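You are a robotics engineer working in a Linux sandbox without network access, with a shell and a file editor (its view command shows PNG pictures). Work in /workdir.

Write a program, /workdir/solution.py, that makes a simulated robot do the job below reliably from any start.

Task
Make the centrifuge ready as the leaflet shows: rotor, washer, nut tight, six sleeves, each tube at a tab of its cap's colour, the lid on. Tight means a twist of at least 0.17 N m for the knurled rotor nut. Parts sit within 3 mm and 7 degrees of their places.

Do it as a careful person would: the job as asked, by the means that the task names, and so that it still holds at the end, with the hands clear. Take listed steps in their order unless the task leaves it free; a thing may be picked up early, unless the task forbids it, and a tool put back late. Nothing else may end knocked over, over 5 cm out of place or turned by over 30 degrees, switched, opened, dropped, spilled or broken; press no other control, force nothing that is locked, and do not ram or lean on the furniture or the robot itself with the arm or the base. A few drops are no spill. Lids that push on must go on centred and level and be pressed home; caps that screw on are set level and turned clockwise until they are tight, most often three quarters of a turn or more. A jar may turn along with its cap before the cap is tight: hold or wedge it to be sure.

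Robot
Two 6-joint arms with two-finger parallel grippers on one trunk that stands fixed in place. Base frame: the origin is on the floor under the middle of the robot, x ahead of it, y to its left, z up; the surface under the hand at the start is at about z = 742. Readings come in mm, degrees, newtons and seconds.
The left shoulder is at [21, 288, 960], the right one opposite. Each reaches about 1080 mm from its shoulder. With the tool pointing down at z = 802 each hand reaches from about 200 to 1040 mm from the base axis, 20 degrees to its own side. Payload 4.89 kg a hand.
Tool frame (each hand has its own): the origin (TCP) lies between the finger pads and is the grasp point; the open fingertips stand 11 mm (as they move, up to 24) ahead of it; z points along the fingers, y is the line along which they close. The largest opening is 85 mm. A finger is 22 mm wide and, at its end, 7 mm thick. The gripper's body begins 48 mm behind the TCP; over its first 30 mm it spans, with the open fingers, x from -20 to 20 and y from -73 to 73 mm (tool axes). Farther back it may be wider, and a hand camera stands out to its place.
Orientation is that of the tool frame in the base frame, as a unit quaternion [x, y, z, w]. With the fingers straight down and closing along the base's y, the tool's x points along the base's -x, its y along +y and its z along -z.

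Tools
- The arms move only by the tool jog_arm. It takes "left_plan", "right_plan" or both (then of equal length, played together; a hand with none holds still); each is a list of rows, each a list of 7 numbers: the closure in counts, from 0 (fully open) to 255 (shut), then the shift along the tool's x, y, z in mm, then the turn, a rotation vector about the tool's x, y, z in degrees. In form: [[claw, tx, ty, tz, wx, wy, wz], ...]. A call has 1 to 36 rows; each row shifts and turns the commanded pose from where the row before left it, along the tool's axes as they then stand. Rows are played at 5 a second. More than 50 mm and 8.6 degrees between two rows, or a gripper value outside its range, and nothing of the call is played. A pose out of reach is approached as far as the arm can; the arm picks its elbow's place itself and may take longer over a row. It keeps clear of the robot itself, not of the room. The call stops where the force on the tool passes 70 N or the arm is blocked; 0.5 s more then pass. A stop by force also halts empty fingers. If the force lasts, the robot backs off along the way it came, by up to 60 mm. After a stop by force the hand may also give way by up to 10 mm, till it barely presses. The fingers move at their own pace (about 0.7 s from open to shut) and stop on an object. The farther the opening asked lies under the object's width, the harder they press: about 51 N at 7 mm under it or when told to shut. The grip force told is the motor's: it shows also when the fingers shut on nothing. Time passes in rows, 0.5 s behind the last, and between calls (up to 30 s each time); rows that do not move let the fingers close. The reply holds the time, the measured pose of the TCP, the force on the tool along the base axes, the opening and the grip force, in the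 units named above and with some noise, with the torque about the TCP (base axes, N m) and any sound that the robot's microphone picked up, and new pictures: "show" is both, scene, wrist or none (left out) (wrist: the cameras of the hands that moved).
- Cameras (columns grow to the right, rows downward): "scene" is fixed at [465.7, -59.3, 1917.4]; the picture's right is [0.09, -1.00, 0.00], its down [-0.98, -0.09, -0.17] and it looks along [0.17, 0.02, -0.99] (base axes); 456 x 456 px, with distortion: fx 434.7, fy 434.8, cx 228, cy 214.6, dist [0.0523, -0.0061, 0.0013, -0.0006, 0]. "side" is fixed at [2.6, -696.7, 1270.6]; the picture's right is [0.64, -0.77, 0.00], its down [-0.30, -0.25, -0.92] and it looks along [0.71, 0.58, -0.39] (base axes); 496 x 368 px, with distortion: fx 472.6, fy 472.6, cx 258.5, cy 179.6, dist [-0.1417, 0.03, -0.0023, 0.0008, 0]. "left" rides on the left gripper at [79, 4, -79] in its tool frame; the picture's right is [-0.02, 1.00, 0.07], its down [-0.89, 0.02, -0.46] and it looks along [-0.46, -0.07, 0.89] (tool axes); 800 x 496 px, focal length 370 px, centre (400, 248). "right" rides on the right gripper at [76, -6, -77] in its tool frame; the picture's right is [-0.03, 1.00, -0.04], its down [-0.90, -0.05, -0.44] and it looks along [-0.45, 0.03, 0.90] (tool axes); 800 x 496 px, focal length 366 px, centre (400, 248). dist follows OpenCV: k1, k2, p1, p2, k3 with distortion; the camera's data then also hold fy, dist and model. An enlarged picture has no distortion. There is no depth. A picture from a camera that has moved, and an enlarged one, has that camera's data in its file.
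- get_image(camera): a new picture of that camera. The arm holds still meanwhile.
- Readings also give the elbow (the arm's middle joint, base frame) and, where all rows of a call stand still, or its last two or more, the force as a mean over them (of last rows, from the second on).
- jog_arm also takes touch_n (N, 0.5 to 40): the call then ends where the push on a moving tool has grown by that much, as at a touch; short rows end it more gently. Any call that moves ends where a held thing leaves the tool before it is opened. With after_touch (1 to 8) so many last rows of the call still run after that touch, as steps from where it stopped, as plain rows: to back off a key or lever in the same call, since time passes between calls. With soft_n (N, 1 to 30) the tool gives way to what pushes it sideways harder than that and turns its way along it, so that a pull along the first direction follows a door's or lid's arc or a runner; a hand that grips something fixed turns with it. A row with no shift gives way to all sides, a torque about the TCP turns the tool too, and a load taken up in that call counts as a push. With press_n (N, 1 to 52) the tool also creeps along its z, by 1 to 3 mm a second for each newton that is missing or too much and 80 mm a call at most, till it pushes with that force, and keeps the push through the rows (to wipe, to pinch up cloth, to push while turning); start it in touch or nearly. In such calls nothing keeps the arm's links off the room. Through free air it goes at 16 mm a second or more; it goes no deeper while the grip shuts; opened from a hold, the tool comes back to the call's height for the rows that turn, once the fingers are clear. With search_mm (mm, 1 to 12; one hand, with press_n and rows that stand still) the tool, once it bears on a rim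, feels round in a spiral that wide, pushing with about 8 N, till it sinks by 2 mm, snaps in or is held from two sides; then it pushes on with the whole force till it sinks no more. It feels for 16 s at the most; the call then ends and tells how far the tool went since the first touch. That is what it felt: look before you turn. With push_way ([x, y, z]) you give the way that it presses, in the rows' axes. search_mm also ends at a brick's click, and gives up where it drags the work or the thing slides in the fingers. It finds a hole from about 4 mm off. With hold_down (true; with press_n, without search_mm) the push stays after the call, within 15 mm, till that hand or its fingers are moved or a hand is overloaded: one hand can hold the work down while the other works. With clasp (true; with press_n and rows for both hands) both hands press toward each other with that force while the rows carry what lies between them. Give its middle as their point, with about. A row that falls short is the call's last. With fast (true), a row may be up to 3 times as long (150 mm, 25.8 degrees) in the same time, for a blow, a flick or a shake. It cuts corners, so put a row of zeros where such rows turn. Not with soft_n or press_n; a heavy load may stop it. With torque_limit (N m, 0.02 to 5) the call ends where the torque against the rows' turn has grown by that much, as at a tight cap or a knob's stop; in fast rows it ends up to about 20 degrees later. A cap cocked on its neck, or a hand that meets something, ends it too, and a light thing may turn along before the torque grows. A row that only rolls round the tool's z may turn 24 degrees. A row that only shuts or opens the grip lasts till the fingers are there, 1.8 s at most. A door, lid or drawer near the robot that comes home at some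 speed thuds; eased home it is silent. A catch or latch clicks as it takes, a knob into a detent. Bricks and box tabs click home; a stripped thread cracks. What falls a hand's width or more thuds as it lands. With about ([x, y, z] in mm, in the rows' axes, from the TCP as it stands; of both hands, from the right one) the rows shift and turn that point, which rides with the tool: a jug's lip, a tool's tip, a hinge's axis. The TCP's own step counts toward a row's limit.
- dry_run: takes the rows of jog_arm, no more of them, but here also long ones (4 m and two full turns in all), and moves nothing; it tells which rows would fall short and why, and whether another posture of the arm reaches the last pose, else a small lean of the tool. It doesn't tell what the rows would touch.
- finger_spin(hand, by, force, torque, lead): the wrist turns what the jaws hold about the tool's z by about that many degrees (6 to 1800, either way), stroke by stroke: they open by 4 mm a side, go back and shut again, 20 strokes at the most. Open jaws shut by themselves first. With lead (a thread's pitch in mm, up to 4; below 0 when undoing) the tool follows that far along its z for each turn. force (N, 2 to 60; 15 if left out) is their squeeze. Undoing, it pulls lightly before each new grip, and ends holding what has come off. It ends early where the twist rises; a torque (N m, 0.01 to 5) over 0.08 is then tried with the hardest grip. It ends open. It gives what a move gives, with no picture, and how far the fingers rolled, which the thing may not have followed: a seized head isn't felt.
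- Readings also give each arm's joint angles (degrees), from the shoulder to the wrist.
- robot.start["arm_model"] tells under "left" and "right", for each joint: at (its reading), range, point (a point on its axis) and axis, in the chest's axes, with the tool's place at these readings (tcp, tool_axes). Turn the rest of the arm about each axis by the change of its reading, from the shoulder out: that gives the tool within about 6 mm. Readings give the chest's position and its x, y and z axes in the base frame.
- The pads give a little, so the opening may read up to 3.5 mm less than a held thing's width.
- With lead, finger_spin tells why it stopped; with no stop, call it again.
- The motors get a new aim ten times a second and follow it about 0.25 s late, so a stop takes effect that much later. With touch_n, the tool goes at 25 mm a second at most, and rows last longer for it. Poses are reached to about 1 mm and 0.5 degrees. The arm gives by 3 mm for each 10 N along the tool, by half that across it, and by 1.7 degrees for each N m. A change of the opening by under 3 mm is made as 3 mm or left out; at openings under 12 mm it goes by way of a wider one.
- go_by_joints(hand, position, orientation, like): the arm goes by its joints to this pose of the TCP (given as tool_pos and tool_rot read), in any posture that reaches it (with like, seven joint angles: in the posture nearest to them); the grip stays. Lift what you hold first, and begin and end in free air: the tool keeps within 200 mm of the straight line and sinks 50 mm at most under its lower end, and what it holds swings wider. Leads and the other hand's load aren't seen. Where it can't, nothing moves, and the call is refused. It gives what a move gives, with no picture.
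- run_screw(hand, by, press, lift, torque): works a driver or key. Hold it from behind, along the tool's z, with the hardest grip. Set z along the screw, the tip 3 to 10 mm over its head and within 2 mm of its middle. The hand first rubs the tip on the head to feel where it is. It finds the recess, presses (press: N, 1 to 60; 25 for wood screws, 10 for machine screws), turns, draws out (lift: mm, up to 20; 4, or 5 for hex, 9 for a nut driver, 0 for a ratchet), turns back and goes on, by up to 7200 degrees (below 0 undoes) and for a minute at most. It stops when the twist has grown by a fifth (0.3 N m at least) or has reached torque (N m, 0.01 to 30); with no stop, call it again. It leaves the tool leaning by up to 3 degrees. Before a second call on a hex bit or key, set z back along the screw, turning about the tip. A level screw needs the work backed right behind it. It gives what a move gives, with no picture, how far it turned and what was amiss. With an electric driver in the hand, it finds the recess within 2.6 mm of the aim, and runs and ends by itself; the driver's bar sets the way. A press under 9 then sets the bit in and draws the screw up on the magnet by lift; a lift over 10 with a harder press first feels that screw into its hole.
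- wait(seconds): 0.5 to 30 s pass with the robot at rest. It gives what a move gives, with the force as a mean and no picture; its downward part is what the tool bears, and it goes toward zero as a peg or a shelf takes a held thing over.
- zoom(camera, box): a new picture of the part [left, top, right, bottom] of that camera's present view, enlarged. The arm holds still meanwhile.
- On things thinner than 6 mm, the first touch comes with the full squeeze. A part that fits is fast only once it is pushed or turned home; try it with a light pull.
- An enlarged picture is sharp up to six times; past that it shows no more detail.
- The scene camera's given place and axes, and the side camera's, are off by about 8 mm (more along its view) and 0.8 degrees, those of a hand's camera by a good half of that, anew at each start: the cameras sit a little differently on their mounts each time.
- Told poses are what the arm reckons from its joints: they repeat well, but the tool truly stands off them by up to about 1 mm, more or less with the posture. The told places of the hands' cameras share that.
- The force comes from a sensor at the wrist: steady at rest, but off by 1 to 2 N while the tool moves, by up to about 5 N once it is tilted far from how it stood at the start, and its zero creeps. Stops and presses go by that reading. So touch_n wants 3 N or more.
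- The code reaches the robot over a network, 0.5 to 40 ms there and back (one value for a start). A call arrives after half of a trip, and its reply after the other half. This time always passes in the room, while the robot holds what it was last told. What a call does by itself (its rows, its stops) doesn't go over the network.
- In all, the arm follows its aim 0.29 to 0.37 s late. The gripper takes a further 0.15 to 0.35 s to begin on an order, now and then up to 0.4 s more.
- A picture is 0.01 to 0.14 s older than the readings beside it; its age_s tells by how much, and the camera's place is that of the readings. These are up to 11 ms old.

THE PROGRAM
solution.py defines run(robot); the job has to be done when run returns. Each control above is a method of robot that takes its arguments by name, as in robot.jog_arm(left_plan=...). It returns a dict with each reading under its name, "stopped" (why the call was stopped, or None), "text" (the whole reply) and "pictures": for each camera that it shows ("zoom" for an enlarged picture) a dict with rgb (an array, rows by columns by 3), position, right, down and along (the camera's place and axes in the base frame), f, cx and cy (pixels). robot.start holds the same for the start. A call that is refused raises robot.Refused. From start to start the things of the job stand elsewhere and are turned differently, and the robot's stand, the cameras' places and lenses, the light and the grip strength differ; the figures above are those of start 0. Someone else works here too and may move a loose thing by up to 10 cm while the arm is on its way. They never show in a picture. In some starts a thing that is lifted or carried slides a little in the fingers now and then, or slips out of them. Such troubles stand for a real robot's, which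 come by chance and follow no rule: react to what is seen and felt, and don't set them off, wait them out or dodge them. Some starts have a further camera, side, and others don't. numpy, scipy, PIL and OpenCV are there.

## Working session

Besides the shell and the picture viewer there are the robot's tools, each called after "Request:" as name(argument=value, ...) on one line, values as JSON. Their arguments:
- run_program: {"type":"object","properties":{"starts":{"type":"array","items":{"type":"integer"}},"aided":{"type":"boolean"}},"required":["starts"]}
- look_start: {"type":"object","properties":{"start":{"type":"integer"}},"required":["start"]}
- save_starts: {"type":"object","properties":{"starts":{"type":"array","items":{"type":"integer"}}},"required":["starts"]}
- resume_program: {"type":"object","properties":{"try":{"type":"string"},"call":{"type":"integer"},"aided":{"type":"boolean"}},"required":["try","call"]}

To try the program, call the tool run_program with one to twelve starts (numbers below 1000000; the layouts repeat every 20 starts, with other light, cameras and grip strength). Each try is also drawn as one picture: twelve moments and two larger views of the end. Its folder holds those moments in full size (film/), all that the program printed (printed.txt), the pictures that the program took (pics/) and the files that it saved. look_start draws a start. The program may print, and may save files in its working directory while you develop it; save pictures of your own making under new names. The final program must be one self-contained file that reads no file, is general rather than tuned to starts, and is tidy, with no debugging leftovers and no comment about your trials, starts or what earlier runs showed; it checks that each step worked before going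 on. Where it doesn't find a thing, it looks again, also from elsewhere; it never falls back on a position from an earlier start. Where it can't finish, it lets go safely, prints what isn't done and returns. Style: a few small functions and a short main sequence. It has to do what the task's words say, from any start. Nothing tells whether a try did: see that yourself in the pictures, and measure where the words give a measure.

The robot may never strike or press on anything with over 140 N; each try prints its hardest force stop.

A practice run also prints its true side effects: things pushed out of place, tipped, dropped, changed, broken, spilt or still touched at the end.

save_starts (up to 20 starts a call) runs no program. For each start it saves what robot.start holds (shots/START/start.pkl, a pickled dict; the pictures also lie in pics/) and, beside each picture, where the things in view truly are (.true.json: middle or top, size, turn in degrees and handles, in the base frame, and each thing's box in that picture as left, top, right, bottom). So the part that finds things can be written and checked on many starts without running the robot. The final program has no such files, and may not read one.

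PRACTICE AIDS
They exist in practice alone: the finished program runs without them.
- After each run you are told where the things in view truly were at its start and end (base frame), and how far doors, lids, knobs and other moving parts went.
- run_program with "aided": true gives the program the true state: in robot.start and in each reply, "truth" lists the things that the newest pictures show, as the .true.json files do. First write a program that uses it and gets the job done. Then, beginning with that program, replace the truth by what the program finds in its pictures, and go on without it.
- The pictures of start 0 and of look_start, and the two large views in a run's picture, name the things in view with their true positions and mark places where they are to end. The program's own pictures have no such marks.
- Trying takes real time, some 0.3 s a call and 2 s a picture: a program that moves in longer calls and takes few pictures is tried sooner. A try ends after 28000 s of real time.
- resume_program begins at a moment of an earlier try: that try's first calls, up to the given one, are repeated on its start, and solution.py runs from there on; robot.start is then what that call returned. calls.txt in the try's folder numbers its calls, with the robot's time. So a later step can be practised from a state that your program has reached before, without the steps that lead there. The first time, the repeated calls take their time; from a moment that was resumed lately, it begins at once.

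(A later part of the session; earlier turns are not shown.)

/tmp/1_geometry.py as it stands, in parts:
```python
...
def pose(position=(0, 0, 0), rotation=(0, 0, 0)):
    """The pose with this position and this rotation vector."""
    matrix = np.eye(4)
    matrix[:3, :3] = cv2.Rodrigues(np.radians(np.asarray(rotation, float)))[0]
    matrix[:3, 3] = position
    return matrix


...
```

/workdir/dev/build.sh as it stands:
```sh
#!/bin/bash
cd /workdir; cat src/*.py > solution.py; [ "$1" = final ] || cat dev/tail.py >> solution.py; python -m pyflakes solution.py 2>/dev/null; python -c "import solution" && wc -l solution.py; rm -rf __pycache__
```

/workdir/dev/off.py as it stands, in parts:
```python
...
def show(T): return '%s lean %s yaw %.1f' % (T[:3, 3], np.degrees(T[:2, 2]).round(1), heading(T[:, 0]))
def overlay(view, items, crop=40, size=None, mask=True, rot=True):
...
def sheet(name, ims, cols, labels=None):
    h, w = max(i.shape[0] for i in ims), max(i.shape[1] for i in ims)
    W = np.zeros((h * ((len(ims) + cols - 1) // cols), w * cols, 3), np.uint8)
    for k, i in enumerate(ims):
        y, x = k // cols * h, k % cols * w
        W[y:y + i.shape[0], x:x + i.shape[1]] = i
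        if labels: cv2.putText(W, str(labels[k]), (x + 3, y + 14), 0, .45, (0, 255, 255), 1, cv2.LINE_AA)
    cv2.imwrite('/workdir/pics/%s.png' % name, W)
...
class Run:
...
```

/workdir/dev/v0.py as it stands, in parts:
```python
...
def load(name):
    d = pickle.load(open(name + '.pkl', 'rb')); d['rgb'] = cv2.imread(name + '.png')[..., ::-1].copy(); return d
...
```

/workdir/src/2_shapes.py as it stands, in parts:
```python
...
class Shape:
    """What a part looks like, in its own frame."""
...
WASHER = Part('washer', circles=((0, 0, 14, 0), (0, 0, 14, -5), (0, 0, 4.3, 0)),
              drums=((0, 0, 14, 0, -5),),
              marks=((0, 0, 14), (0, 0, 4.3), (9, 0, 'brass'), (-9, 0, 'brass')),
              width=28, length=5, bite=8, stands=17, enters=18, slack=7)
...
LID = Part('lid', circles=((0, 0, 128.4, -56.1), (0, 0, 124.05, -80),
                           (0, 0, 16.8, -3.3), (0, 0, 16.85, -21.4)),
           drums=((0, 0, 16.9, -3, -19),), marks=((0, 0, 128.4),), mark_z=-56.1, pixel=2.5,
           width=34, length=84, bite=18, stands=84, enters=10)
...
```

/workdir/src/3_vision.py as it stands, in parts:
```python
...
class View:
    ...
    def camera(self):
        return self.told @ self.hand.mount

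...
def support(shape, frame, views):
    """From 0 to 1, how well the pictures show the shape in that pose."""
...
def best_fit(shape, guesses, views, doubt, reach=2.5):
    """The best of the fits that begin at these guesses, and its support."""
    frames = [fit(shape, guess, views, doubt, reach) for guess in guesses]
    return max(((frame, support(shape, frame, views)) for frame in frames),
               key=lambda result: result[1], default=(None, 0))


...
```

Request:
run_program(starts=[25,29,41,43,47,48], aided=true)

```text
start 25: the program ran to its end; ended at 968 s after 640 calls; force stops 0; side effects: none; picture: runs/017_start25/film.png
truly, at the start (base frame, mm): benchtop centrifuge middle [657.0, 1.0, 818.0], turned -108.0 degrees; six-armed rotor middle [721.0, -311.0, 761.0], turned 118.0 degrees; rotor washer middle [750.0, -438.0, 757.0], turned -89.0 degrees; tube sleeve middle [584.0, -200.0, 776.0], turned -77.0 degrees; red-capped sample tube middle [504.0, -218.0, 790.0], turned 0.0 degrees; tube sleeve middle [546.0, -268.0, 780.0], turned 8.0 degrees; yellow-capped sample tube middle [483.0, -345.0, 790.0], turned 178.0 degrees; tube sleeve middle [538.0, -311.0, 780.0], turned -81.0 degrees; purple-capped sample tube middle [497.0, -260.0, 790.0], turned -19.0 degrees; tube sleeve middle [531.0, -353.0, 780.0], turned -141.0 degrees; red-capped sample tube middle [490.0, -302.0, 790.0], turned -26.0 degrees; tube sleeve middle [524.0, -395.0, 780.0], turned 63.0 degrees; yellow-capped sample tube middle [468.0, -430.0, 790.0], turned 168.0 degrees; tube sleeve middle [517.0, -438.0, 780.0], turned -173.0 degrees; purple-capped sample tube middle [476.0, -387.0, 790.0], turned 79.0 degrees; domed centrifuge lid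 middle [700.0, 307.0, 784.0], turned -108.0 degrees
truly, at the end (base frame, mm): benchtop centrifuge middle [657.0, 1.0, 818.0], turned -108.0 degrees; six-armed rotor middle [663.0, -1.0, 862.0], turned 72.0 degrees; rotor washer middle [663.0, -1.0, 879.0], turned 72.0 degrees; tube sleeve middle [648.0, -49.0, 838.0], turned -80.0 degrees; red-capped sample tube middle [678.0, 47.0, 859.0], turned -19.0 degrees; tube sleeve middle [696.0, -38.0, 839.0], turned 5.0 degrees; yellow-capped sample tube middle [628.0, 37.0, 859.0], turned -140.0 degrees; tube sleeve middle [614.0, -11.0, 838.0], turned -98.0 degrees; purple-capped sample tube middle [614.0, -11.0, 859.0], turned -37.0 degrees; tube sleeve middle [711.0, 10.0, 839.0], turned -98.0 degrees; red-capped sample tube middle [647.0, -49.0, 859.0], turned 1.0 degrees; tube sleeve middle [678.0, 47.0, 839.0], turned 148.0 degrees; yellow-capped sample tube middle [696.0, -37.0, 859.0], turned -149.0 degrees; tube sleeve middle [629.0, 37.0, 838.0], turned -161.0 degrees; purple-capped sample tube middle [711.0, 10.0, 859.0], turned 122.0 degrees; domed centrifuge lid middle [662.0, 0.0, 911.0], turned -113.0 degrees
.................................................................................................................................................................................................................................................................................................................................................................................................................................................................................................................................................................................................................................................................................................................................................................................................................................................................................................................................................................................................................................................................................................................................................................................................................................................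...........................................................................................................................................................................................................................................................................................................................................................................................................................................................................................................................................................................................................................................................................................................................................................................................................................................................................................................................................................................................................................................................................................................................................................................................................................................................................................................
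END calls 640 sim 968 real 1265 cpu 55

start 29: the program ran to its end; ended at 295 s after 211 calls; force stops 0; side effects: none; picture: runs/017_start29/film.png
truly, at the start (base frame, mm): benchtop centrifuge middle [579.0, 29.0, 822.0], turned -90.0 degrees; six-armed rotor middle [759.0, -196.0, 765.0], turned -81.0 degrees; rotor washer middle [761.0, -345.0, 760.0], turned 79.0 degrees; tube sleeve middle [568.0, -164.0, 780.0], turned 17.0 degrees; red-capped sample tube middle [515.0, -242.0, 794.0], turned -102.0 degrees; tube sleeve middle [564.0, -237.0, 784.0], turned -156.0 degrees; yellow-capped sample tube middle [535.0, -413.0, 794.0], turned -13.0 degrees; tube sleeve middle [569.0, -279.0, 784.0], turned 29.0 degrees; purple-capped sample tube middle [525.0, -328.0, 794.0], turned -120.0 degrees; tube sleeve middle [574.0, -322.0, 784.0], turned 27.0 degrees; red-capped sample tube middle [530.0, -370.0, 794.0], turned -17.0 degrees; tube sleeve middle [578.0, -365.0, 784.0], turned -7.0 degrees; yellow-capped sample tube middle [520.0, -285.0, 794.0], turned -124.0 degrees; tube sleeve middle [583.0, -407.0, 784.0], turned 20.0 degrees; purple-capped sample tube middle [510.0, -199.0, 794.0], turned -122.0 degrees; domed centrifuge lid middle [559.0, 402.0, 788.0], turned -156.0 degrees
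truly, at the end (base frame, mm): benchtop centrifuge middle [579.0, 29.0, 822.0], turned -90.0 degrees; six-armed rotor middle [585.0, 29.0, 865.0], turned -90.0 degrees; rotor washer middle [585.0, 29.0, 882.0], turned -144.0 degrees; tube sleeve middle [568.0, -164.0, 780.0], turned 17.0 degrees; red-capped sample tube middle [515.0, -242.0, 794.0], turned -102.0 degrees; tube sleeve middle [564.0, -237.0, 784.0], turned -156.0 degrees; yellow-capped sample tube middle [535.0, -413.0, 794.0], turned -13.0 degrees; tube sleeve middle [569.0, -279.0, 784.0], turned 29.0 degrees; purple-capped sample tube middle [525.0, -328.0, 794.0], turned -120.0 degrees; tube sleeve middle [574.0, -322.0, 784.0], turned 27.0 degrees; red-capped sample tube middle [530.0, -370.0, 794.0], turned -17.0 degrees; tube sleeve middle [578.0, -365.0, 784.0], turned -7.0 degrees; yellow-capped sample tube middle [520.0, -285.0, 794.0], turned -124.0 degrees; tube sleeve middle [583.0, -407.0, 784.0], turned 20.0 degrees; purple-capped sample tube middle [510.0, -199.0, 794.0], turned -122.0 degrees; domed centrifuge lid middle [559.0, 402.0, 788.0], turned -156.0 degrees
..............................................................................................................................................................................................................................................................................................................................................................................................................................................................................................................................................................................................................................................................................................................................................................................................................................................................................................................................................................................................................................................................................................................................................................................................................................................................................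...............................................................................................................................................................................................................................................................................................................................................................................................................................................................................................................................................................................................................................................................................................................................................................................................................................................................................................................................................................................................................................................................................................................................................................................................................................................................................
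END calls 211 sim 295 real 383 cpu 20

start 41: the program ran to its end; ended at 1018 s after 665 calls; force stops 0; side effects: none; picture: runs/017_start41/film.png
truly, at the start (base frame, mm): benchtop centrifuge middle [677.0, 26.0, 824.0], turned 73.0 degrees; six-armed rotor middle [761.0, -233.0, 767.0], turned -74.0 degrees; rotor washer middle [812.0, -350.0, 762.0], turned 94.0 degrees; tube sleeve middle [576.0, -180.0, 786.0], turned -155.0 degrees; red-capped sample tube middle [540.0, -313.0, 796.0], turned 59.0 degrees; tube sleeve middle [580.0, -223.0, 786.0], turned -143.0 degrees; yellow-capped sample tube middle [532.0, -227.0, 796.0], turned 43.0 degrees; tube sleeve middle [585.0, -265.0, 786.0], turned 85.0 degrees; purple-capped sample tube middle [528.0, -185.0, 796.0], turned 107.0 degrees; tube sleeve middle [589.0, -308.0, 786.0], turned -97.0 degrees; red-capped sample tube middle [544.0, -356.0, 796.0], turned 29.0 degrees; tube sleeve middle [593.0, -351.0, 786.0], turned 43.0 degrees; yellow-capped sample tube middle [548.0, -399.0, 796.0], turned 121.0 degrees; tube sleeve middle [597.0, -394.0, 786.0], turned 136.0 degrees; purple-capped sample tube middle [536.0, -270.0, 796.0], turned -131.0 degrees; domed centrifuge lid middle [646.0, 380.0, 790.0], turned -9.0 degrees
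truly, at the end (base frame, mm): benchtop centrifuge middle [677.0, 26.0, 824.0], turned 73.0 degrees; six-armed rotor middle [671.0, 28.0, 867.0], turned -107.0 degrees; rotor washer middle [670.0, 28.0, 884.0], turned -50.0 degrees; tube sleeve middle [622.0, 16.0, 844.0], turned -142.0 degrees; red-capped sample tube middle [685.0, 76.0, 864.0], turned 131.0 degrees; tube sleeve middle [637.0, 64.0, 844.0], turned -102.0 degrees; yellow-capped sample tube middle [637.0, 64.0, 864.0], turned 116.0 degrees; tube sleeve middle [719.0, 39.0, 844.0], turned 111.0 degrees; purple-capped sample tube middle [622.0, 16.0, 864.0], turned 121.0 degrees; tube sleeve middle [685.0, 75.0, 844.0], turned -26.0 degrees; red-capped sample tube middle [656.0, -21.0, 864.0], turned 72.0 degrees; tube sleeve middle [705.0, -9.0, 844.0], turned 40.0 degrees; yellow-capped sample tube middle [705.0, -8.0, 864.0], turned 164.0 degrees; tube sleeve middle [657.0, -20.0, 844.0], turned -151.0 degrees; purple-capped sample tube middle [719.0, 38.0, 864.0], turned -103.0 degrees; domed centrifuge lid middle [668.0, 28.0, 917.0], turned -35.0 degrees
.....................................................................................................................................................................................................................................................................................................................................................................................................................................................................................................................................................................................................................................................................................................................................................................................................................................................................................................................................................................................................................................................................................................................................................................................................................................................................................................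......................................................................................................................................................................................................................................................................................................................................................................................................................................................................................................................................................................................................................................................................................................................................................................................................................................................................................................................................................................................................................................................................................................................................................................................................................................................
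END calls 665 sim 1018 real 1356 cpu 55

start 43: the program ran to its end; ended at 938 s after 637 calls; force stops 0; side effects: none; picture: runs/017_start43/film.png
truly, at the start (base frame, mm): benchtop centrifuge middle [789.0, 131.0, 824.0], turned -81.0 degrees; six-armed rotor middle [842.0, -160.0, 767.0], turned 159.0 degrees; rotor washer middle [883.0, -273.0, 762.0], turned 89.0 degrees; tube sleeve middle [709.0, -91.0, 786.0], turned 11.0 degrees; red-capped sample tube middle [657.0, -131.0, 796.0], turned 150.0 degrees; tube sleeve middle [706.0, -134.0, 786.0], turned 4.0 degrees; yellow-capped sample tube middle [655.0, -174.0, 796.0], turned 111.0 degrees; tube sleeve middle [704.0, -177.0, 786.0], turned 11.0 degrees; purple-capped sample tube middle [649.0, -303.0, 796.0], turned 19.0 degrees; tube sleeve middle [702.0, -220.0, 786.0], turned -57.0 degrees; red-capped sample tube middle [660.0, -88.0, 796.0], turned -71.0 degrees; tube sleeve middle [700.0, -263.0, 786.0], turned 74.0 degrees; yellow-capped sample tube middle [651.0, -260.0, 796.0], turned 106.0 degrees; tube sleeve middle [698.0, -306.0, 786.0], turned -106.0 degrees; purple-capped sample tube middle [653.0, -217.0, 796.0], turned -109.0 degrees; domed centrifuge lid middle [691.0, 437.0, 790.0], turned -64.0 degrees
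truly, at the end (base frame, mm): benchtop centrifuge middle [789.0, 132.0, 824.0], turned -81.0 degrees; six-armed rotor middle [795.0, 132.0, 867.0], turned 98.0 degrees; rotor washer middle [795.0, 132.0, 884.0], turned 168.0 degrees; tube sleeve middle [803.0, 82.0, 844.0], turned 34.0 degrees; red-capped sample tube middle [803.0, 82.0, 864.0], turned 158.0 degrees; tube sleeve middle [835.0, 163.0, 844.0], turned 13.0 degrees; yellow-capped sample tube middle [748.0, 151.0, 864.0], turned 131.0 degrees; tube sleeve middle [842.0, 113.0, 844.0], turned 4.0 degrees; purple-capped sample tube middle [834.0, 162.0, 864.0], turned 42.0 degrees; tube sleeve middle [749.0, 151.0, 844.0], turned 36.0 degrees; red-capped sample tube middle [787.0, 181.0, 864.0], turned -28.0 degrees; tube sleeve middle [788.0, 182.0, 844.0], turned 68.0 degrees; yellow-capped sample tube middle [841.0, 113.0, 864.0], turned 131.0 degrees; tube sleeve middle [756.0, 101.0, 844.0], turned -84.0 degrees; purple-capped sample tube middle [756.0, 101.0, 864.0], turned -95.0 degrees; domed centrifuge lid middle [794.0, 133.0, 917.0], turned -68.0 degrees
...................................................................................................................................................................................................................................................................................................................................................................................................................................................................................................................................................................................................................................................................................................................................................................................................................................................................................................................................................................................................................................................................................................................................................................................................................................................................................................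.........................................................................................................................................................................................................................................................................................................................................................................................................................................................................................................................................................................................................................................................................................................................................................................................................................................................................................................................................................................................................................................................................................................................................................................................................................................................
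END calls 637 sim 938 real 1300 cpu 61

start 47: the program ran to its end; ended at 987 s after 652 calls; force stops 0; side effects: none; picture: runs/017_start47/film.png
truly, at the start (base frame, mm): benchtop centrifuge middle [729.0, -11.0, 817.0], turned -175.0 degrees; six-armed rotor middle [754.0, -286.0, 761.0], turned 8.0 degrees; rotor washer middle [794.0, -397.0, 756.0], turned 88.0 degrees; tube sleeve middle [626.0, -181.0, 779.0], turned 57.0 degrees; red-capped sample tube middle [569.0, -394.0, 789.0], turned 2.0 degrees; tube sleeve middle [624.0, -224.0, 779.0], turned -30.0 degrees; yellow-capped sample tube middle [577.0, -179.0, 789.0], turned -103.0 degrees; tube sleeve middle [623.0, -267.0, 779.0], turned -170.0 degrees; purple-capped sample tube middle [574.0, -265.0, 789.0], turned -97.0 degrees; tube sleeve middle [621.0, -310.0, 779.0], turned 153.0 degrees; red-capped sample tube middle [575.0, -222.0, 789.0], turned -29.0 degrees; tube sleeve middle [619.0, -353.0, 779.0], turned -8.0 degrees; yellow-capped sample tube middle [570.0, -351.0, 789.0], turned -129.0 degrees; tube sleeve middle [618.0, -396.0, 779.0], turned -143.0 degrees; purple-capped sample tube middle [572.0, -308.0, 789.0], turned -172.0 degrees; domed centrifuge lid middle [722.0, 342.0, 783.0], turned 88.0 degrees
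truly, at the end (base frame, mm): benchtop centrifuge middle [729.0, -12.0, 817.0], turned -175.0 degrees; six-armed rotor middle [730.0, -18.0, 861.0], turned 5.0 degrees; rotor washer middle [730.0, -17.0, 878.0], turned -153.0 degrees; tube sleeve middle [681.0, -22.0, 837.0], turned 49.0 degrees; red-capped sample tube middle [779.0, -14.0, 858.0], turned 26.0 degrees; tube sleeve middle [751.0, 27.0, 837.0], turned -54.0 degrees; yellow-capped sample tube middle [709.0, -63.0, 857.0], turned -99.0 degrees; tube sleeve middle [779.0, -14.0, 838.0], turned -87.0 degrees; purple-capped sample tube middle [700.0, 23.0, 858.0], turned -79.0 degrees; tube sleeve middle [701.0, 23.0, 837.0], turned 98.0 degrees; red-capped sample tube middle [680.0, -21.0, 858.0], turned -10.0 degrees; tube sleeve middle [759.0, -60.0, 838.0], turned -19.0 degrees; yellow-capped sample tube middle [751.0, 27.0, 858.0], turned -111.0 degrees; tube sleeve middle [709.0, -63.0, 838.0], turned -59.0 degrees; purple-capped sample tube middle [759.0, -59.0, 858.0], turned -150.0 degrees; domed centrifuge lid middle [729.0, -18.0, 910.0], turned 56.0 degrees
...............................................................................................................................................................................................................................................................................................................................................................................................................................................................................................................................................................................................................................................................................................................................................................................................................................................................................................................................................................................................................................................................................................................................................................................................................................................................................................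.............................................................................................................................................................................................................................................................................................................................................................................................................................................................................................................................................................................................................................................................................................................................................................................................................................................................................................................................................................................................................................................................................................................................................................................................................................................................
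END calls 652 sim 986 real 1321 cpu 55

start 48: the program ran to its end; ended at 370 s after 213 calls; force stops 0; side effects: none; picture: runs/017_start48/film.png
truly, at the start (base frame, mm): benchtop centrifuge middle [559.0, -115.0, 812.0], turned -108.0 degrees; six-armed rotor middle [626.0, -380.0, 755.0], turned 63.0 degrees; rotor washer middle [670.0, -486.0, 751.0], turned -113.0 degrees; tube sleeve middle [477.0, -310.0, 774.0], turned 32.0 degrees; red-capped sample tube middle [428.0, -305.0, 784.0], turned 137.0 degrees; tube sleeve middle [473.0, -353.0, 774.0], turned -50.0 degrees; yellow-capped sample tube middle [424.0, -348.0, 784.0], turned 2.0 degrees; tube sleeve middle [469.0, -395.0, 774.0], turned -4.0 degrees; purple-capped sample tube middle [416.0, -434.0, 784.0], turned -27.0 degrees; tube sleeve middle [465.0, -438.0, 774.0], turned 101.0 degrees; red-capped sample tube middle [412.0, -477.0, 784.0], turned -113.0 degrees; tube sleeve middle [461.0, -481.0, 774.0], turned -146.0 degrees; yellow-capped sample tube middle [409.0, -519.0, 784.0], turned 109.0 degrees; tube sleeve middle [457.0, -524.0, 774.0], turned -64.0 degrees; purple-capped sample tube middle [420.0, -391.0, 784.0], turned -30.0 degrees; domed centrifuge lid middle [634.0, 211.0, 778.0], turned -82.0 degrees
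truly, at the end (base frame, mm): benchtop centrifuge middle [559.0, -115.0, 812.0], turned -108.0 degrees; six-armed rotor middle [566.0, -116.0, 855.0], turned 71.0 degrees; rotor washer middle [663.0, -511.0, 743.0], turned -112.0 degrees; tube sleeve middle [477.0, -310.0, 774.0], turned 32.0 degrees; red-capped sample tube middle [428.0, -305.0, 784.0], turned 137.0 degrees; tube sleeve middle [473.0, -353.0, 774.0], turned -50.0 degrees; yellow-capped sample tube middle [424.0, -348.0, 784.0], turned 2.0 degrees; tube sleeve middle [469.0, -395.0, 774.0], turned -4.0 degrees; purple-capped sample tube middle [416.0, -434.0, 784.0], turned -27.0 degrees; tube sleeve middle [465.0, -438.0, 774.0], turned 101.0 degrees; red-capped sample tube middle [412.0, -477.0, 784.0], turned -113.0 degrees; tube sleeve middle [461.0, -481.0, 774.0], turned -146.0 degrees; yellow-capped sample tube middle [409.0, -519.0, 784.0], turned 109.0 degrees; tube sleeve middle [457.0, -524.0, 774.0], turned -64.0 degrees; purple-capped sample tube middle [420.0, -391.0, 784.0], turned -30.0 degrees; domed centrifuge lid middle [634.0, 211.0, 778.0], turned -82.0 degrees
...........................................................................................................................................................................................................................................................................................................................................................................................................................................................................................................................................................................................................................................................................................................................................................................................................................................................................................................................................................................................................................................................................................................................................................................................................................................................................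..................................................................................................................................................................................................................................................................................................................................................................................................................................................................................................................................................................................................................................................................................................................................................................................................................................................................................................................................................................................................................................................................................................................................................................................................................................................................................
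END calls 213 sim 370 real 424 cpu 25
```

```bash
cd /workdir && dev/build.sh; for d in runs/017*; do echo == $d; grep -E "^TROUBLE|^Stopped|^Trace|lower.*False|^put_in" $d/printed.txt | sed -E 's/^put_in\(([a-z ]+),.*/\1/; s/TROUBLE INJECTED /*/; s/TROUBLE /!/; s/stopped in row.*left the tool.*/SLIP/' | cut -c1-50 | tr '\n' ';'; echo; done
```

```text
1144 solution.py
== runs/017_start25
rotor;*drop;rotor;*does not go in;rotor;*not seated;rotor;washer;*drop;washer;*not seated;washer;!the centrifuge is not where it was;washer;nut;*does not go in;nut;*not seated;nut;sleeve;*not seated;sleeve;sleeve;*does not go in;sleeve;sleeve;sleeve;sleeve;sleeve;!the sleeve is not where it was seen;sleeve;red tube;*not seated;red tube;yellow tube;*does not go in;yellow tube;purple tube;red tube;yellow tube;purple tube;lid;*drop;lid;*does not go in;lid;*not seated;lid;
== runs/017_start29
rotor;*drop;rotor;*does not go in;rotor;*not seated;rotor;washer;*drop;washer;*not seated;washer;!the centrifuge is not where it was;washer;!the fingers missed the washer;washer;!the fingers missed the washer;washer;!the fingers missed the washer;washer;!the centrifuge is not where it was;washer;!the centrifuge is not where it was;Stopped: the centrifuge is not where it was. Not d;
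== runs/017_start41
rotor;*drop;rotor;*does not go in;rotor;*not seated;rotor;washer;*drop;washer;*not seated;washer;!the centrifuge is not where it was;washer;!the centrifuge is not where it was;washer;nut;*does not go in;nut;*not seated;nut;sleeve;*not seated;sleeve;sleeve;*does not go in;sleeve;sleeve;sleeve;sleeve;sleeve;!SLIP;sleeve;red tube;*not seated;red tube;yellow tube;*does not go in;yellow tube;purple tube;red tube;yellow tube;purple tube;lid;*drop;lid;*does not go in;lid;*not seated;lid;
== runs/017_start43
rotor;*drop;rotor;*does not go in;rotor;*not seated;rotor;washer;*drop;washer;*not seated;washer;nut;*does not go in;nut;*not seated;nut;sleeve;*not seated;sleeve;sleeve;*does not go in;sleeve;sleeve;sleeve;sleeve;sleeve;red tube;*not seated;red tube;yellow tube;*does not go in;yellow tube;purple tube;!SLIP;purple tube;red tube;yellow tube;purple tube;lid;*drop;lid;*does not go in;lid;  lower(lid) -> False;*not seated;lid;
== runs/017_start47
rotor;*drop;rotor;*does not go in;rotor;*not seated;rotor;washer;*drop;washer;*not seated;washer;!the fingers missed the washer;washer;!the fingers missed the washer;washer;!the fingers missed the washer;washer;!the centrifuge is not where it was;washer;nut;*does not go in;nut;*not seated;nut;sleeve;*not seated;sleeve;sleeve;*does not go in;sleeve;sleeve;sleeve;sleeve;sleeve;red tube;*not seated;red tube;yellow tube;*does not go in;yellow tube;purple tube;red tube;yellow tube;purple tube;lid;*drop;lid;*does not go in;lid;*not seated;lid;
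== runs/017_start48
rotor;*drop;rotor;*does not go in;rotor;*not seated;rotor;washer;*drop;washer;!the fingers do not get round the washer;washer;!the fingers do not get round the washer;washer;!the fingers do not get round the washer;washer;!the fingers do not get round the washer;washer;!the fingers do not get round the washer;washer;!the fingers do not get round the washer;washer;!the fingers do not get round the washer;Stopped: the fingers do not get round the washer. ;
```

```bash
cd /workdir && awk '/^put_in\(lid/{n++} n>=3' runs/017_start41/printed.txt | grep -vE "choose_grip|^\.\.\.|approach" | cut -c1-170 | tail -44
```

```text
      TRUTH #640 domed centrifuge lid [671.  27. 974.] tilt 0 yaw -33.0 inhand [ 0.68 -1.25 48.8 ]
  best_fit(centrifuge, (v641)) -> ([671.1  28.  900.1] l[0. 0.] y73.4, 0.60)
  best_fit(lid, (v641)) -> ([ 671.1   27.4 1017. ] l[0.  0.2] y-31.2, 0.68)
  best_fit(lid, (v641)) -> ([ 671.    27.4 1017. ] l[-0.   0.1] y-25.7, 0.71)
  line_up(lid) -> [ 0.7 -0.8  5.8] l[0.1 0.1] y-164.9
    #642 987s l 4  [672.6  29.  979.8] l[-0.  0.] y-16.6 F[-0.4, -0.2, -1.9] T[0.02, -0.06, 0.02] gap 33.3 j7 5.3 
      TRUTH #642 domed centrifuge lid [671.  28. 931.] tilt 0 yaw -34.0 inhand [ 1.25 -1.41 48.8 ]
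    #643 989s l 6 {'touch_n': 12} [672.8  29.1 966.2] l[-0.  -0.2] y-16.7 F[0.0, 0.1, 3.2] T[-0.1, -0.13, -0.15] gap 33.3 j7 5.3 
      TRUTH #643 domed centrifuge lid [672.  28. 917.] tilt 0 yaw -34.0 inhand [ 0.42 -1.48 49.19]
  lower(lid) -> True
    #644 990s l 1  [672.6  29.1 966.2] l[ 0.1 -0.2] y-16.6 F[-0.1, -0.5, 1.3] T[0.06, -0.01, 0.02] gap 43.2 j7 5.4 
    #645 992s l 4  [ 672.1   29.  1064.9] l[ 0.1 -0.2] y-16.6 F[-0.3, -0.2, 0.2] T[0.02, -0.02, 0.02] gap 43.2 j7 5.4 
TROUBLE INJECTED not seated
    #646 993s l 1  [ 672.1   29.  1064.9] l[ 0.1 -0.2] y-16.6 F[-0.2, -0.5, 0.2] T[0.06, -0.01, 0.01] gap 43.2 j7 5.4 
    #647 994s l 2  [ 672.1   29.2 1067.7] l[-0.  -0.2] y-16.6 F[-0.6, -1.0, -0.2] T[0.14, -0.07, 0.01] gap 43.2 j7 5.4 
    #648 995s l 3  [ 687.7   26.9 1031.5] l[0.1 0.3] y-21.9 F[-0.2, -0.3, 1.1] T[0.04, 0.0, 0.04] gap 43.2 j7 -0.4 
  best_fit(centrifuge, (v649)) -> ([671.4  27.7 900.4] l[0. 0.] y73.3, 0.56)
take_over() ... #649 995s
put_in(lid, [ 0.  0. 59.] l[0. 0.] y0.0) ... #649 995s
    #650 997s l 3  [ 671.4   27.7 1044.6] l[-0.1 -0.2] y-16.7 F[0.6, 0.0, 0.6] T[0.0, 0.09, 0.02] gap 43.2 j7 5.5 
  sightings(lid, v651) -> ([674.4  27.6 954. ] l[1. 1.] y0.2)
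    #652 998s l 2  [ 671.3   27.6 1009.5] l[-0.  -0.2] y-16.7 F[0.4, 0.3, 1.6] T[-0.07, 0.06, 0.04] gap 43.2 j7 5.4 
    #654 1000s l 3  [674.   28.2 980.5] l[0.7 1.3] y-14.6 F[-0.2, 0.8, 0.8] T[-0.12, -0.02, 0.02] gap 43.2 j7 6.8 
    #655 1002s l 6 {'touch_n': 8} [674.9  28.  959.3] l[0.7 1.3] y-14.6 F[0.5, -0.1, 1.3] T[0.01, 0.07, 0.02] gap 43.2 j7 6.8 
    #656 1003s l 1  [675.   28.1 959.4] l[0.7 1.2] y-14.6 F[0.3, 0.6, 0.9] T[0.1, 0.01, 0.08] gap 33.7 j7 6.8 
    #657 1005s l 7  [ 675.2   27.7 1016.1] l[0.7 1.3] y-14.6 F[0.0, -0.2, -2.7] T[0.02, 0.01, 0.01] gap 33.7 j7 6.8 
  pick(lid) -> [ 0.3 -0.5  5.1] l[-0.1 -0.1] y165.2
    #658 1007s l 3  [ 672.6   27.9 1021.9] l[ 0.1 -0. ] y-16.6 F[0.0, 0.1, -2.6] T[-0.04, 0.0, 0.01] gap 33.7 j7 5.5 
      TRUTH #658 domed centrifuge lid [669.  29. 979.] tilt 1 yaw -35.0 inhand [ 3.68  0.04 42.91]
  best_fit(centrifuge, (v659)) -> ([671.   27.7 900.2] l[0. 0.] y73.4, 0.60)
  best_fit(lid, (v659)) -> ([ 671.3   27.  1019.2] l[-0.6 -0.4] y-1.8, 0.44)
  best_fit(lid, (v659)) -> ([ 671.1   26.6 1020.1] l[ 0.4 -1. ] y-7.0, 0.55)
  line_up(lid) -> [ 0.9 -1.2  2.7] l[ 0.6 -0.6] y165.2
    #660 1009s l 5  [672.   28.5 976.3] l[0.5 0.4] y-16.6 F[0.0, -0.4, -1.9] T[0.04, 0.01, 0.02] gap 33.7 j7 5.3 
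      TRUTH #660 domed centrifuge lid [668.  29. 934.] tilt 1 yaw -35.0 inhand [ 3.69 -0.28 42.33]
    #661 1011s l 6 {'touch_n': 12} [672.1  28.2 960.1] l[0.6 0.6] y-16.6 F[-0.1, 0.3, 0.2] T[-0.1, 0.06, -0.02] gap 33.3 j7 5.1 
      TRUTH #661 domed centrifuge lid [668.  29. 918.] tilt 0 yaw -35.0 inhand [ 3.9   0.15 42.13]
  lower(lid) -> True
    #662 1013s l 1  [672.1  28.2 960.1] l[0.6 0.6] y-16.6 F[0.4, -0.2, 0.7] T[0.03, 0.07, 0.02] gap 42.8 j7 5.1 
    #663 1014s l 4  [ 672.2   28.5 1067.9] l[0.6 0.6] y-16.6 F[0.4, -0.2, 0.3] T[0.0, 0.06, 0.01] gap 42.8 j7 5.1 
  best_fit(lid, (v664)) -> ([668.6  28.  959.9] l[-0.2 -0.2] y73.4, 0.74)
  check_seated(lid) -> None
    #665 1018s l 15  [ 429.2  519.7 1079.4] l[0.2 0. ] y0.1 F[1.3, -0.8, 0.9] T[0.12, 0.19, 0.0] gap 42.8 j7 -35.4 
END calls 665 sim 1018 real 1356 cpu 55
```

```bash
cd /workdir && cat > dev/offs.py <<'EOF'
# estimated offsets at the seat checks
import sys, re, glob, numpy as np
np.set_printoptions(precision=2, suppress=True, linewidth=200)
D = {}
for d in sorted(sum([glob.glob('/workdir/runs/%s*' % a) for a in sys.argv[1:]], [])):
    for l in open(d + '/printed.txt'):
        m = re.match(r'put_in\((.*?), \[(.*?)\]', l)
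        if m: seat = np.array(m[2].split(), float); k = m[1].split()[-1]
        if l.startswith('tighten'): seat = np.array([0, 0, 7.1]); k = 'tight'
        m = re.match(r'  best_fit\((.*?), .*? -> \(\[(.*?)\] l\[(.*?)\] y(\S+), (\S+)\)', l)
        if m:
            p = np.array(m[2].split(), float); ln = np.hypot(*np.array(m[3].split(), float)); sc = float(m[5])
            if m[1] == 'centrifuge': M, a = p, np.radians(float(m[4]))
        if re.match(r'  (check_)?seated', l):
            g = M + (seat[0] * np.cos(a) - seat[1] * np.sin(a), seat[0] * np.sin(a) + seat[1] * np.cos(a), seat[2])
            D.setdefault(k, []).append([np.hypot(*(p - g)[:2]), (p - g)[2], ln, sc])
for k, v in D.items():
    v = np.array(v); print('%-7s' % k, len(v), 'level', np.percentile(v[:, 0], [50, 90, 100]), 'z', np.percentile(v[:, 1], [0, 50, 100]), 'lean', np.percentile(v[:, 2], [50, 100]), 'score', np.percentile(v[:, 3], [0, 5, 50]))
EOF
python dev/offs.py 014 015 017; cat > /tmp/a.py <<'EOF'
exec(open('dev/off.py').read())
R=Run('017_start41')
ims=[overlay(R(659),[(LID,pose((671.1,26.6,1020.1),(1,.4,0)))],crop=0,mask=False), overlay(R(664),[(LID,pose((668.6,28,959.9)))],crop=0,mask=False)]
R=Run('017_start48'); txt=open(R.dir+'/printed.txt').read()
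m=list(re.finditer(r'washer_pose\(\(v(\d+), v(\d+)\)\) -> (.*)\n(.*\n){5}',txt))[2]; print(m[0][:1100])
ims+=[cv2.resize(R(int(m[k])).rgb[::-1,::-1,::-1],None,fx=.7,fy=.7) for k in (1,2)]
sheet('a',ims,2)
EOF
python /tmp/a.py
```

```text
rotor   28 level [0.44 0.71 1.14] z [-0.7 -0.3  0.2] lean [0.2  0.64] score [0.79 0.8  0.83]
washer  26 level [0.41 0.78 1.33] z [-0.5  0.   0.6] lean [0.22 0.51] score [0.71 0.74 0.8 ]
nut     26 level [0.39 0.67 0.81] z [0.  0.5 1.1] lean [0.45 0.64] score [0.59 0.61 0.66]
tight   26 level [0.56 1.05 1.17] z [-0.1   0.45  2.1 ] lean [0.34 0.54] score [0.5  0.53 0.63]
sleeve  156 level [0.49 0.88 1.72] z [-1.1 -0.3  0.3] lean [0.42 2.52] score [0.63 0.71 0.79]
tube    156 level [0.73 1.41 2.19] z [-1.4  0.4  2.3] lean [0.7  2.11] score [0.47 0.54 0.62]
lid     26 level [0.66 1.44 2.42] z [-3.5  0.1  1. ] lean [0.22 1.34] score [0.65 0.66 0.74]
washer_pose((v118, v120)) -> [ 661.6 -512.2  736.6] l[-1.5 15.5] y81.4
  choose_grip(washer, [ 661.6 -512.2  736.6] l[-1.5 15.5] y81.4) -> [-2.9  0.  17.6] l[15.8  0. ] y180.0
    #121 184s r 26  [ 660.7 -510.   924.1] l[-3.8 -0.1] y82.3 F[-0.3, -0.1, -0.2] T[0.01, -0.04, 0.0] gap 37.2 j7 -104.1 
  sightings(washer, v122) -> ([ 661.9 -509.4  742.6] l[-0.  -0.4] y-0.0)
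    #123 185s r 4  [ 660.3 -509.8  799.6] l[-3.8 -0.1] y82.2 F[-0.4, 0.0, -0.1] T[0.0, -0.05, 0.01] gap 37.2 j7 -104.0 
  best_fit(washer, (v122, v124)) -> ([ 662.3 -507.7  737. ] l[  0.8 -16.8] y-1.7, 0.72)
```

View /workdir/pics/a.png

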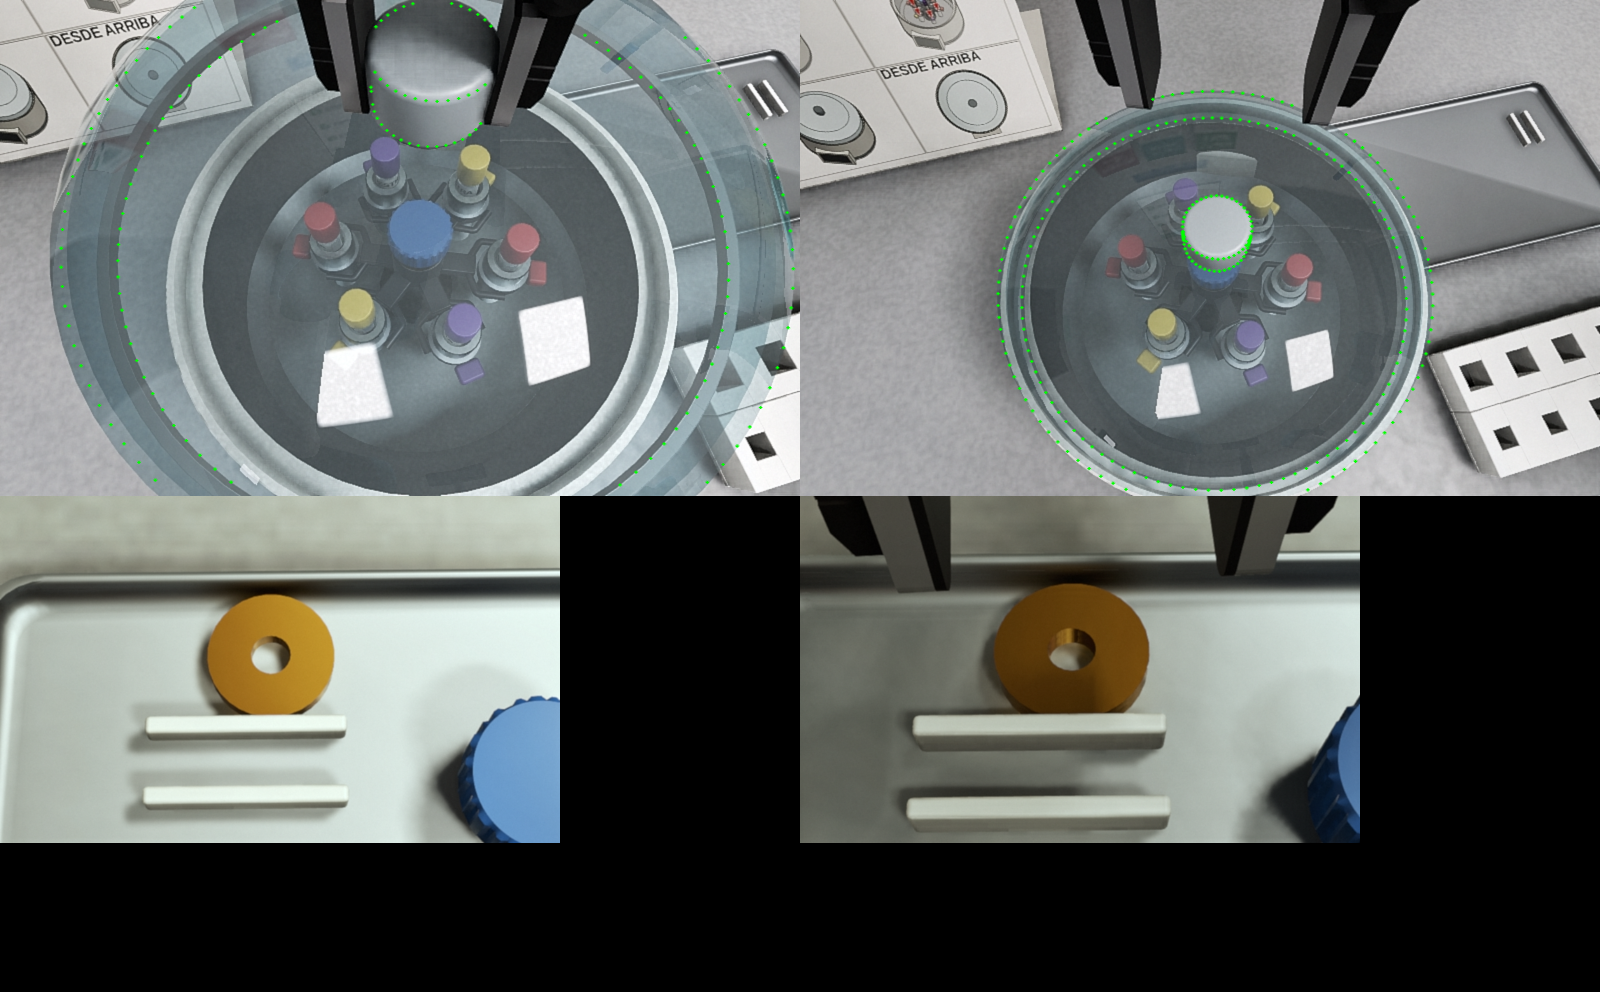

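```bash
cd /workdir && cat > /tmp/a.py <<'EOF'
exec(open('dev/off.py').read())
FACE=Shape('face',circles=((0,0,14,0),(0,0,4.3,0)))
for d in sorted(glob.glob('runs/017*')):
    R=Run(os.path.basename(d)); txt=open(d+'/printed.txt').read(); T=pickle.load(open(d+'/truths.pkl','rb'))
    ms=list(re.finditer(r'sightings\(washer, v(\d+)\) -> \(\[(.*?)\].*\n(?:.*\n){1,3}  washer_pose\(\(v\d+, v(\d+)\)\) -> (.*)',txt))
    for m in ms[1:2] if '48' not in d else ms[1:5]:
        vs=[R(int(m[1])),R(int(m[3]))]; S=pose(np.array(m[2].split(),float))
        t=[x for x in T[int(m[3])] if 'washer' in x['name']][0]
        print(d[-11:],'true',t['centre'],t['tilt'],'run',m[4])
        sight = S[:3, 3] - vs[0].camera[:3, 3]
        G=[pose(sight / norm(sight) * depth) @ S for depth in (0,4,8,12)]
        F,s=best_fit(FACE,G,vs,(2,2,3,.5,.5,0),2); print('    flat',show(F),round(s,2),round(support(WASHER,F,vs),2))
        F,s=best_fit(FACE,[g@pose(rotation=(*l,0)) for g in G for l in product((-14,0,14),repeat=2)],vs,(2,2,3,6,6,0),2); print('    free',show(F),round(s,2),round(support(WASHER,F,vs),2))
EOF
python /tmp/a.py
```

```text
017_start25 true [751.0, -463.0, 749.0] 0 run [ 751.2 -462.8  750.6] l[ 0.1 -0.2] y82.6
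    flat [ 751.08 -462.84  750.75] lean [ 0.2 -0.2] yaw 0.0 0.81 0.81
    free [ 751.15 -462.84  750.62] lean [ 0.2 -0.8] yaw -0.1 0.81 0.81
017_start29 true [753.0, -367.0, 756.0] 18 run [ 751.3 -368.   760.3] l[ -0.5 -18.1] y71.2
    flat [ 750.68 -367.59  761.46] lean [-0.1 -0. ] yaw -0.0 0.51 0.48
    free [ 750.99 -367.94  760.94] lean [ -0.6 -18.9] yaw -2.4 0.86 0.8
017_start41 true [808.0, -330.0, 759.0] 19 run [ 808.4 -329.8  760. ] l[-1.1 17.7] y-66.0
    flat [ 807.63 -330.4   761.55] lean [-0.1  0. ] yaw 0.0 0.47 0.51
    free [ 808.48 -329.77  759.88] lean [-1.3 17.9] yaw 2.5 0.91 0.92
017_start43 true [888.0, -296.0, 758.0] 17 run [ 887.6 -296.   761.2] l[  0.6 -16.2] y-86.4
    flat [ 886.21 -295.53  762.86] lean [-0.1 -0.1] yaw -0.0 0.43 0.42
    free [ 887.5  -296.01  761.33] lean [  0.6 -16.4] yaw 2.1 0.87 0.86
017_start47 true [792.0, -420.0, 752.0] 18 run [ 791.4 -421.2  754.3] l[ -0.7 -17.4] y84.8
    flat [ 789.94 -420.41  756.99] lean [-0.  0.] yaw 0.0 0.52 0.5
    free [ 791.38 -421.21  754.37] lean [ -0.6 -17.3] yaw -0.2 0.91 0.91
017_start48 true [663.0, -511.0, 743.0] 0 run [ 660.4 -510.3  741.3] l[0.3 0. ] y89.0
    flat [ 660.5  -510.28  741.42] lean [0.2 0. ] yaw -0.0 0.56 0.57
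    free [ 659.93 -510.26  740.16] lean [4.  1.9] yaw 0.2 0.58 0.58
017_start48 true [663.0, -511.0, 743.0] 0 run [ 661.6 -512.2  736.6] l[-1.5 15.5] y81.4
    flat [ 661.61 -510.05  743.68] lean [0.  0.1] yaw -0.0 0.58 0.53
    free [ 661.66 -511.21  739.79] lean [-7.   8.1] yaw 0.5 0.59 0.56
017_start48 true [663.0, -511.0, 743.0] 0 run [ 662.3 -507.7  737. ] l[  0.8 -16.8] y82.3
    flat [ 662.1  -508.69  739.73] lean [ 0.1 -0.1] yaw 0.0 0.6 0.62
    free [ 662.41 -507.7   736.85] lean [-0.  -9.6] yaw -1.2 0.76 0.71
017_start48 true [663.0, -511.0, 743.0] 0 run [ 661.1 -512.   736.9] l[-2.1 17.3] y86.7
    flat [ 661.53 -510.3   742.91] lean [0.1 0.2] yaw -0.0 0.52 0.5
    free [ 661.4  -511.13  739.84] lean [-5.7  9.6] yaw 0.5 0.54 0.53
```

```bash
cd /workdir && grep -A1 "correct_mount" runs/017*/printed.txt runs/015_start48/printed.txt | grep -v "^--" | cut -c6-150 | head -24; cat > /tmp/a.py <<'EOF'
exec(open('dev/off.py').read())
ims=[]
for d in sorted(glob.glob('runs/017*')):
    R=Run(os.path.basename(d)); txt=open(d+'/printed.txt').read(); T=pickle.load(open(d+'/truths.pkl','rb'))
    ms=list(re.finditer(r'sightings\(washer, v(\d+)\) -> \(\[(.*?)\].*\n(?:.*\n){1,3}  washer_pose\(\(v\d+, v(\d+)\)\) -> (.*)',txt))
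    for m in ms[:1] if '48' not in d else ms[:5]:
        vs=[R(int(m[1])),R(int(m[3]))]; S=pose(np.array(m[2].split(),float))
        t=[x for x in T[int(m[3])] if 'washer' in x['name']][0]; top=pose(np.add(t['centre'],(0,0,2.5)))
        out=[]
        for v in vs:
            F,s=best_fit(WASHER,[pose((x,y,0))@top for x in (-2,0,2) for y in (-2,0,2)],[v],(2,2,4,0,0,0),2); G,s2=best_fit(WASHER,[pose((x,y,0))@top for x in (-2,0,2) for y in (-2,0,2)],[v],(2,2,0,0,0,0),2)
            out+=[F[:3,3]-top[:3,3],round(s,2),G[:2,3]-top[:2,3],'|']
        print(d[-11:],*out)
EOF
python /tmp/a.py
```

```text
017_start25/printed.txt:  correct_mount(rotor) -> ([ 721.4 -310.9  775.5] l[ 0.  -0.1] y117.5, 0.19)
017_start25/printed.txt-  mount [ 3.47 -4.57  4.09] [ 0.36  0.4  -0.18]
017_start25/printed.txt:  correct_mount(rotor) -> ([663.7  -0.3 877. ] l[-0.1 -0. ] y72.2, 0.20)
017_start25/printed.txt-  mount [-2.47  4.32 -3.16] [0.41 0.11 0.02]
017_start29/printed.txt:  correct_mount(rotor) -> ([ 758.3 -196.   778.9] l[0.2 0.1] y99.7, 0.18)
017_start29/printed.txt-  mount [ 1.08 -0.7   7.91] [-0.1   0.54 -0.54]
017_start41/printed.txt:  correct_mount(rotor) -> ([ 761.  -233.8  781.6] l[0.  0.1] y106.3, 0.13)
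017_start41/printed.txt-  mount [3.79 2.03 9.16] [ 0.05 -0.08 -0.7 ]
017_start41/printed.txt:  correct_mount(rotor) -> ([671.   27.6 881.8] l[-0.1  0.1] y73.6, 0.24)
017_start41/printed.txt-  mount [-3.   -7.54  2.45] [-0.24  0.47 -0.71]
017_start43/printed.txt:  correct_mount(rotor) -> ([ 842.3 -159.7  781.6] l[0.1 0.1] y159.1, 0.20)
017_start43/printed.txt-  mount [ 0.58  2.53 -4.94] [-0.01  0.14  0.02]
017_start43/printed.txt:  correct_mount(rotor) -> ([796.1 132.1 881.8] l[ 0.1 -0. ] y96.6, 0.21)
017_start43/printed.txt-  mount [-5.3  -3.98  2.78] [-0.13  0.27  0.02]
017_start47/printed.txt:  correct_mount(rotor) -> ([ 753.9 -286.   775.4] l[ 0.  -0.1] y7.2, 0.25)
017_start47/printed.txt-  mount [2.78 2.37 0.52] [ 0.36 -0.4  -0.02]
017_start47/printed.txt:  correct_mount(rotor) -> ([729.7 -18.  875.8] l[-0.   0.1] y4.6, 0.16)
017_start47/printed.txt-  mount [-4.94 -0.99 -7.48] [-0.   -0.06  0.04]
017_start48/printed.txt:  correct_mount(rotor) -> ([ 624.2 -379.   769. ] l[ 0.3 -0.2] y62.4, 0.31)
017_start48/printed.txt-  mount [ 1.21 -4.18  3.17] [-0.59 -0.71  0.61]
015_start48/printed.txt:  correct_mount(rotor) -> ([ 624.2 -379.   769.4] l[ 0.4 -0.2] y62.5, 0.43)
015_start48/printed.txt-  mount [ 1.13 -3.38  2.66] [-0.45 -0.71  0.57]
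015_start48/printed.txt:  correct_mount(rotor) -> ([ 565.2 -116.6  869.8] l[0.  0.1] y71.4, 0.22)
015_start48/printed.txt-  mount [ 2.17 -0.91  0.21] [-0.3  -0.31  0.17]
017_start25 [ 0.87  0.12 -2.49] 0.88 [0.1  0.19] | [ 0.88 -0.55 -1.47] 0.88 [ 0.03 -0.48] |
017_start29 [-0.86 -0.4  -1.01] 0.89 [-1.14 -0.4 ] | [-0.17 -0.71 -0.78] 0.89 [-0.57 -0.73] |
017_start41 [ 0.01 -0.8  -1.05] 0.88 [-0.28 -0.77] | [ 0.02 -0.78 -0.45] 0.89 [-0.21 -0.76] |
017_start43 [ 0.43  0.02 -0.55] 0.89 [0.23 0.02] | [ 0.88  0.08 -0.44] 0.89 [0.58 0.06] |
017_start47 [ 0.07  0.12 -0.69] 0.9 [-0.12  0.14] | [ 0.02 -0.19 -0.33] 0.91 [-0.14 -0.18] |
017_start48 [-1.54  1.37 -2.74] 0.88 [-2.31  1.42] | [-1.92  1.32 -2.11] 0.88 [-2.98  1.45] |
017_start48 [-1.16  0.72 -0.34] 0.87 [-1.04  0.71] | [ 0.24 -0.84 -0.91] 0.89 [ 0.92 -0.91] |
017_start48 [-1.41  0.85 -2.06] 0.84 [-1.33  1.47] | [-0.04  1.35 -1.89] 0.76 [0.16 2.49] |
017_start48 [-1.21  1.34 -1.83] 0.87 [-1.33  0.78] | [-1.82 -0.92 -1.42] 0.83 [-1.99 -1.74] |
017_start48 [-1.4   1.04 -1.43] 0.84 [-1.27  1.44] | [ 0.17  0.96 -1.75] 0.76 [0.47 1.96] |
```

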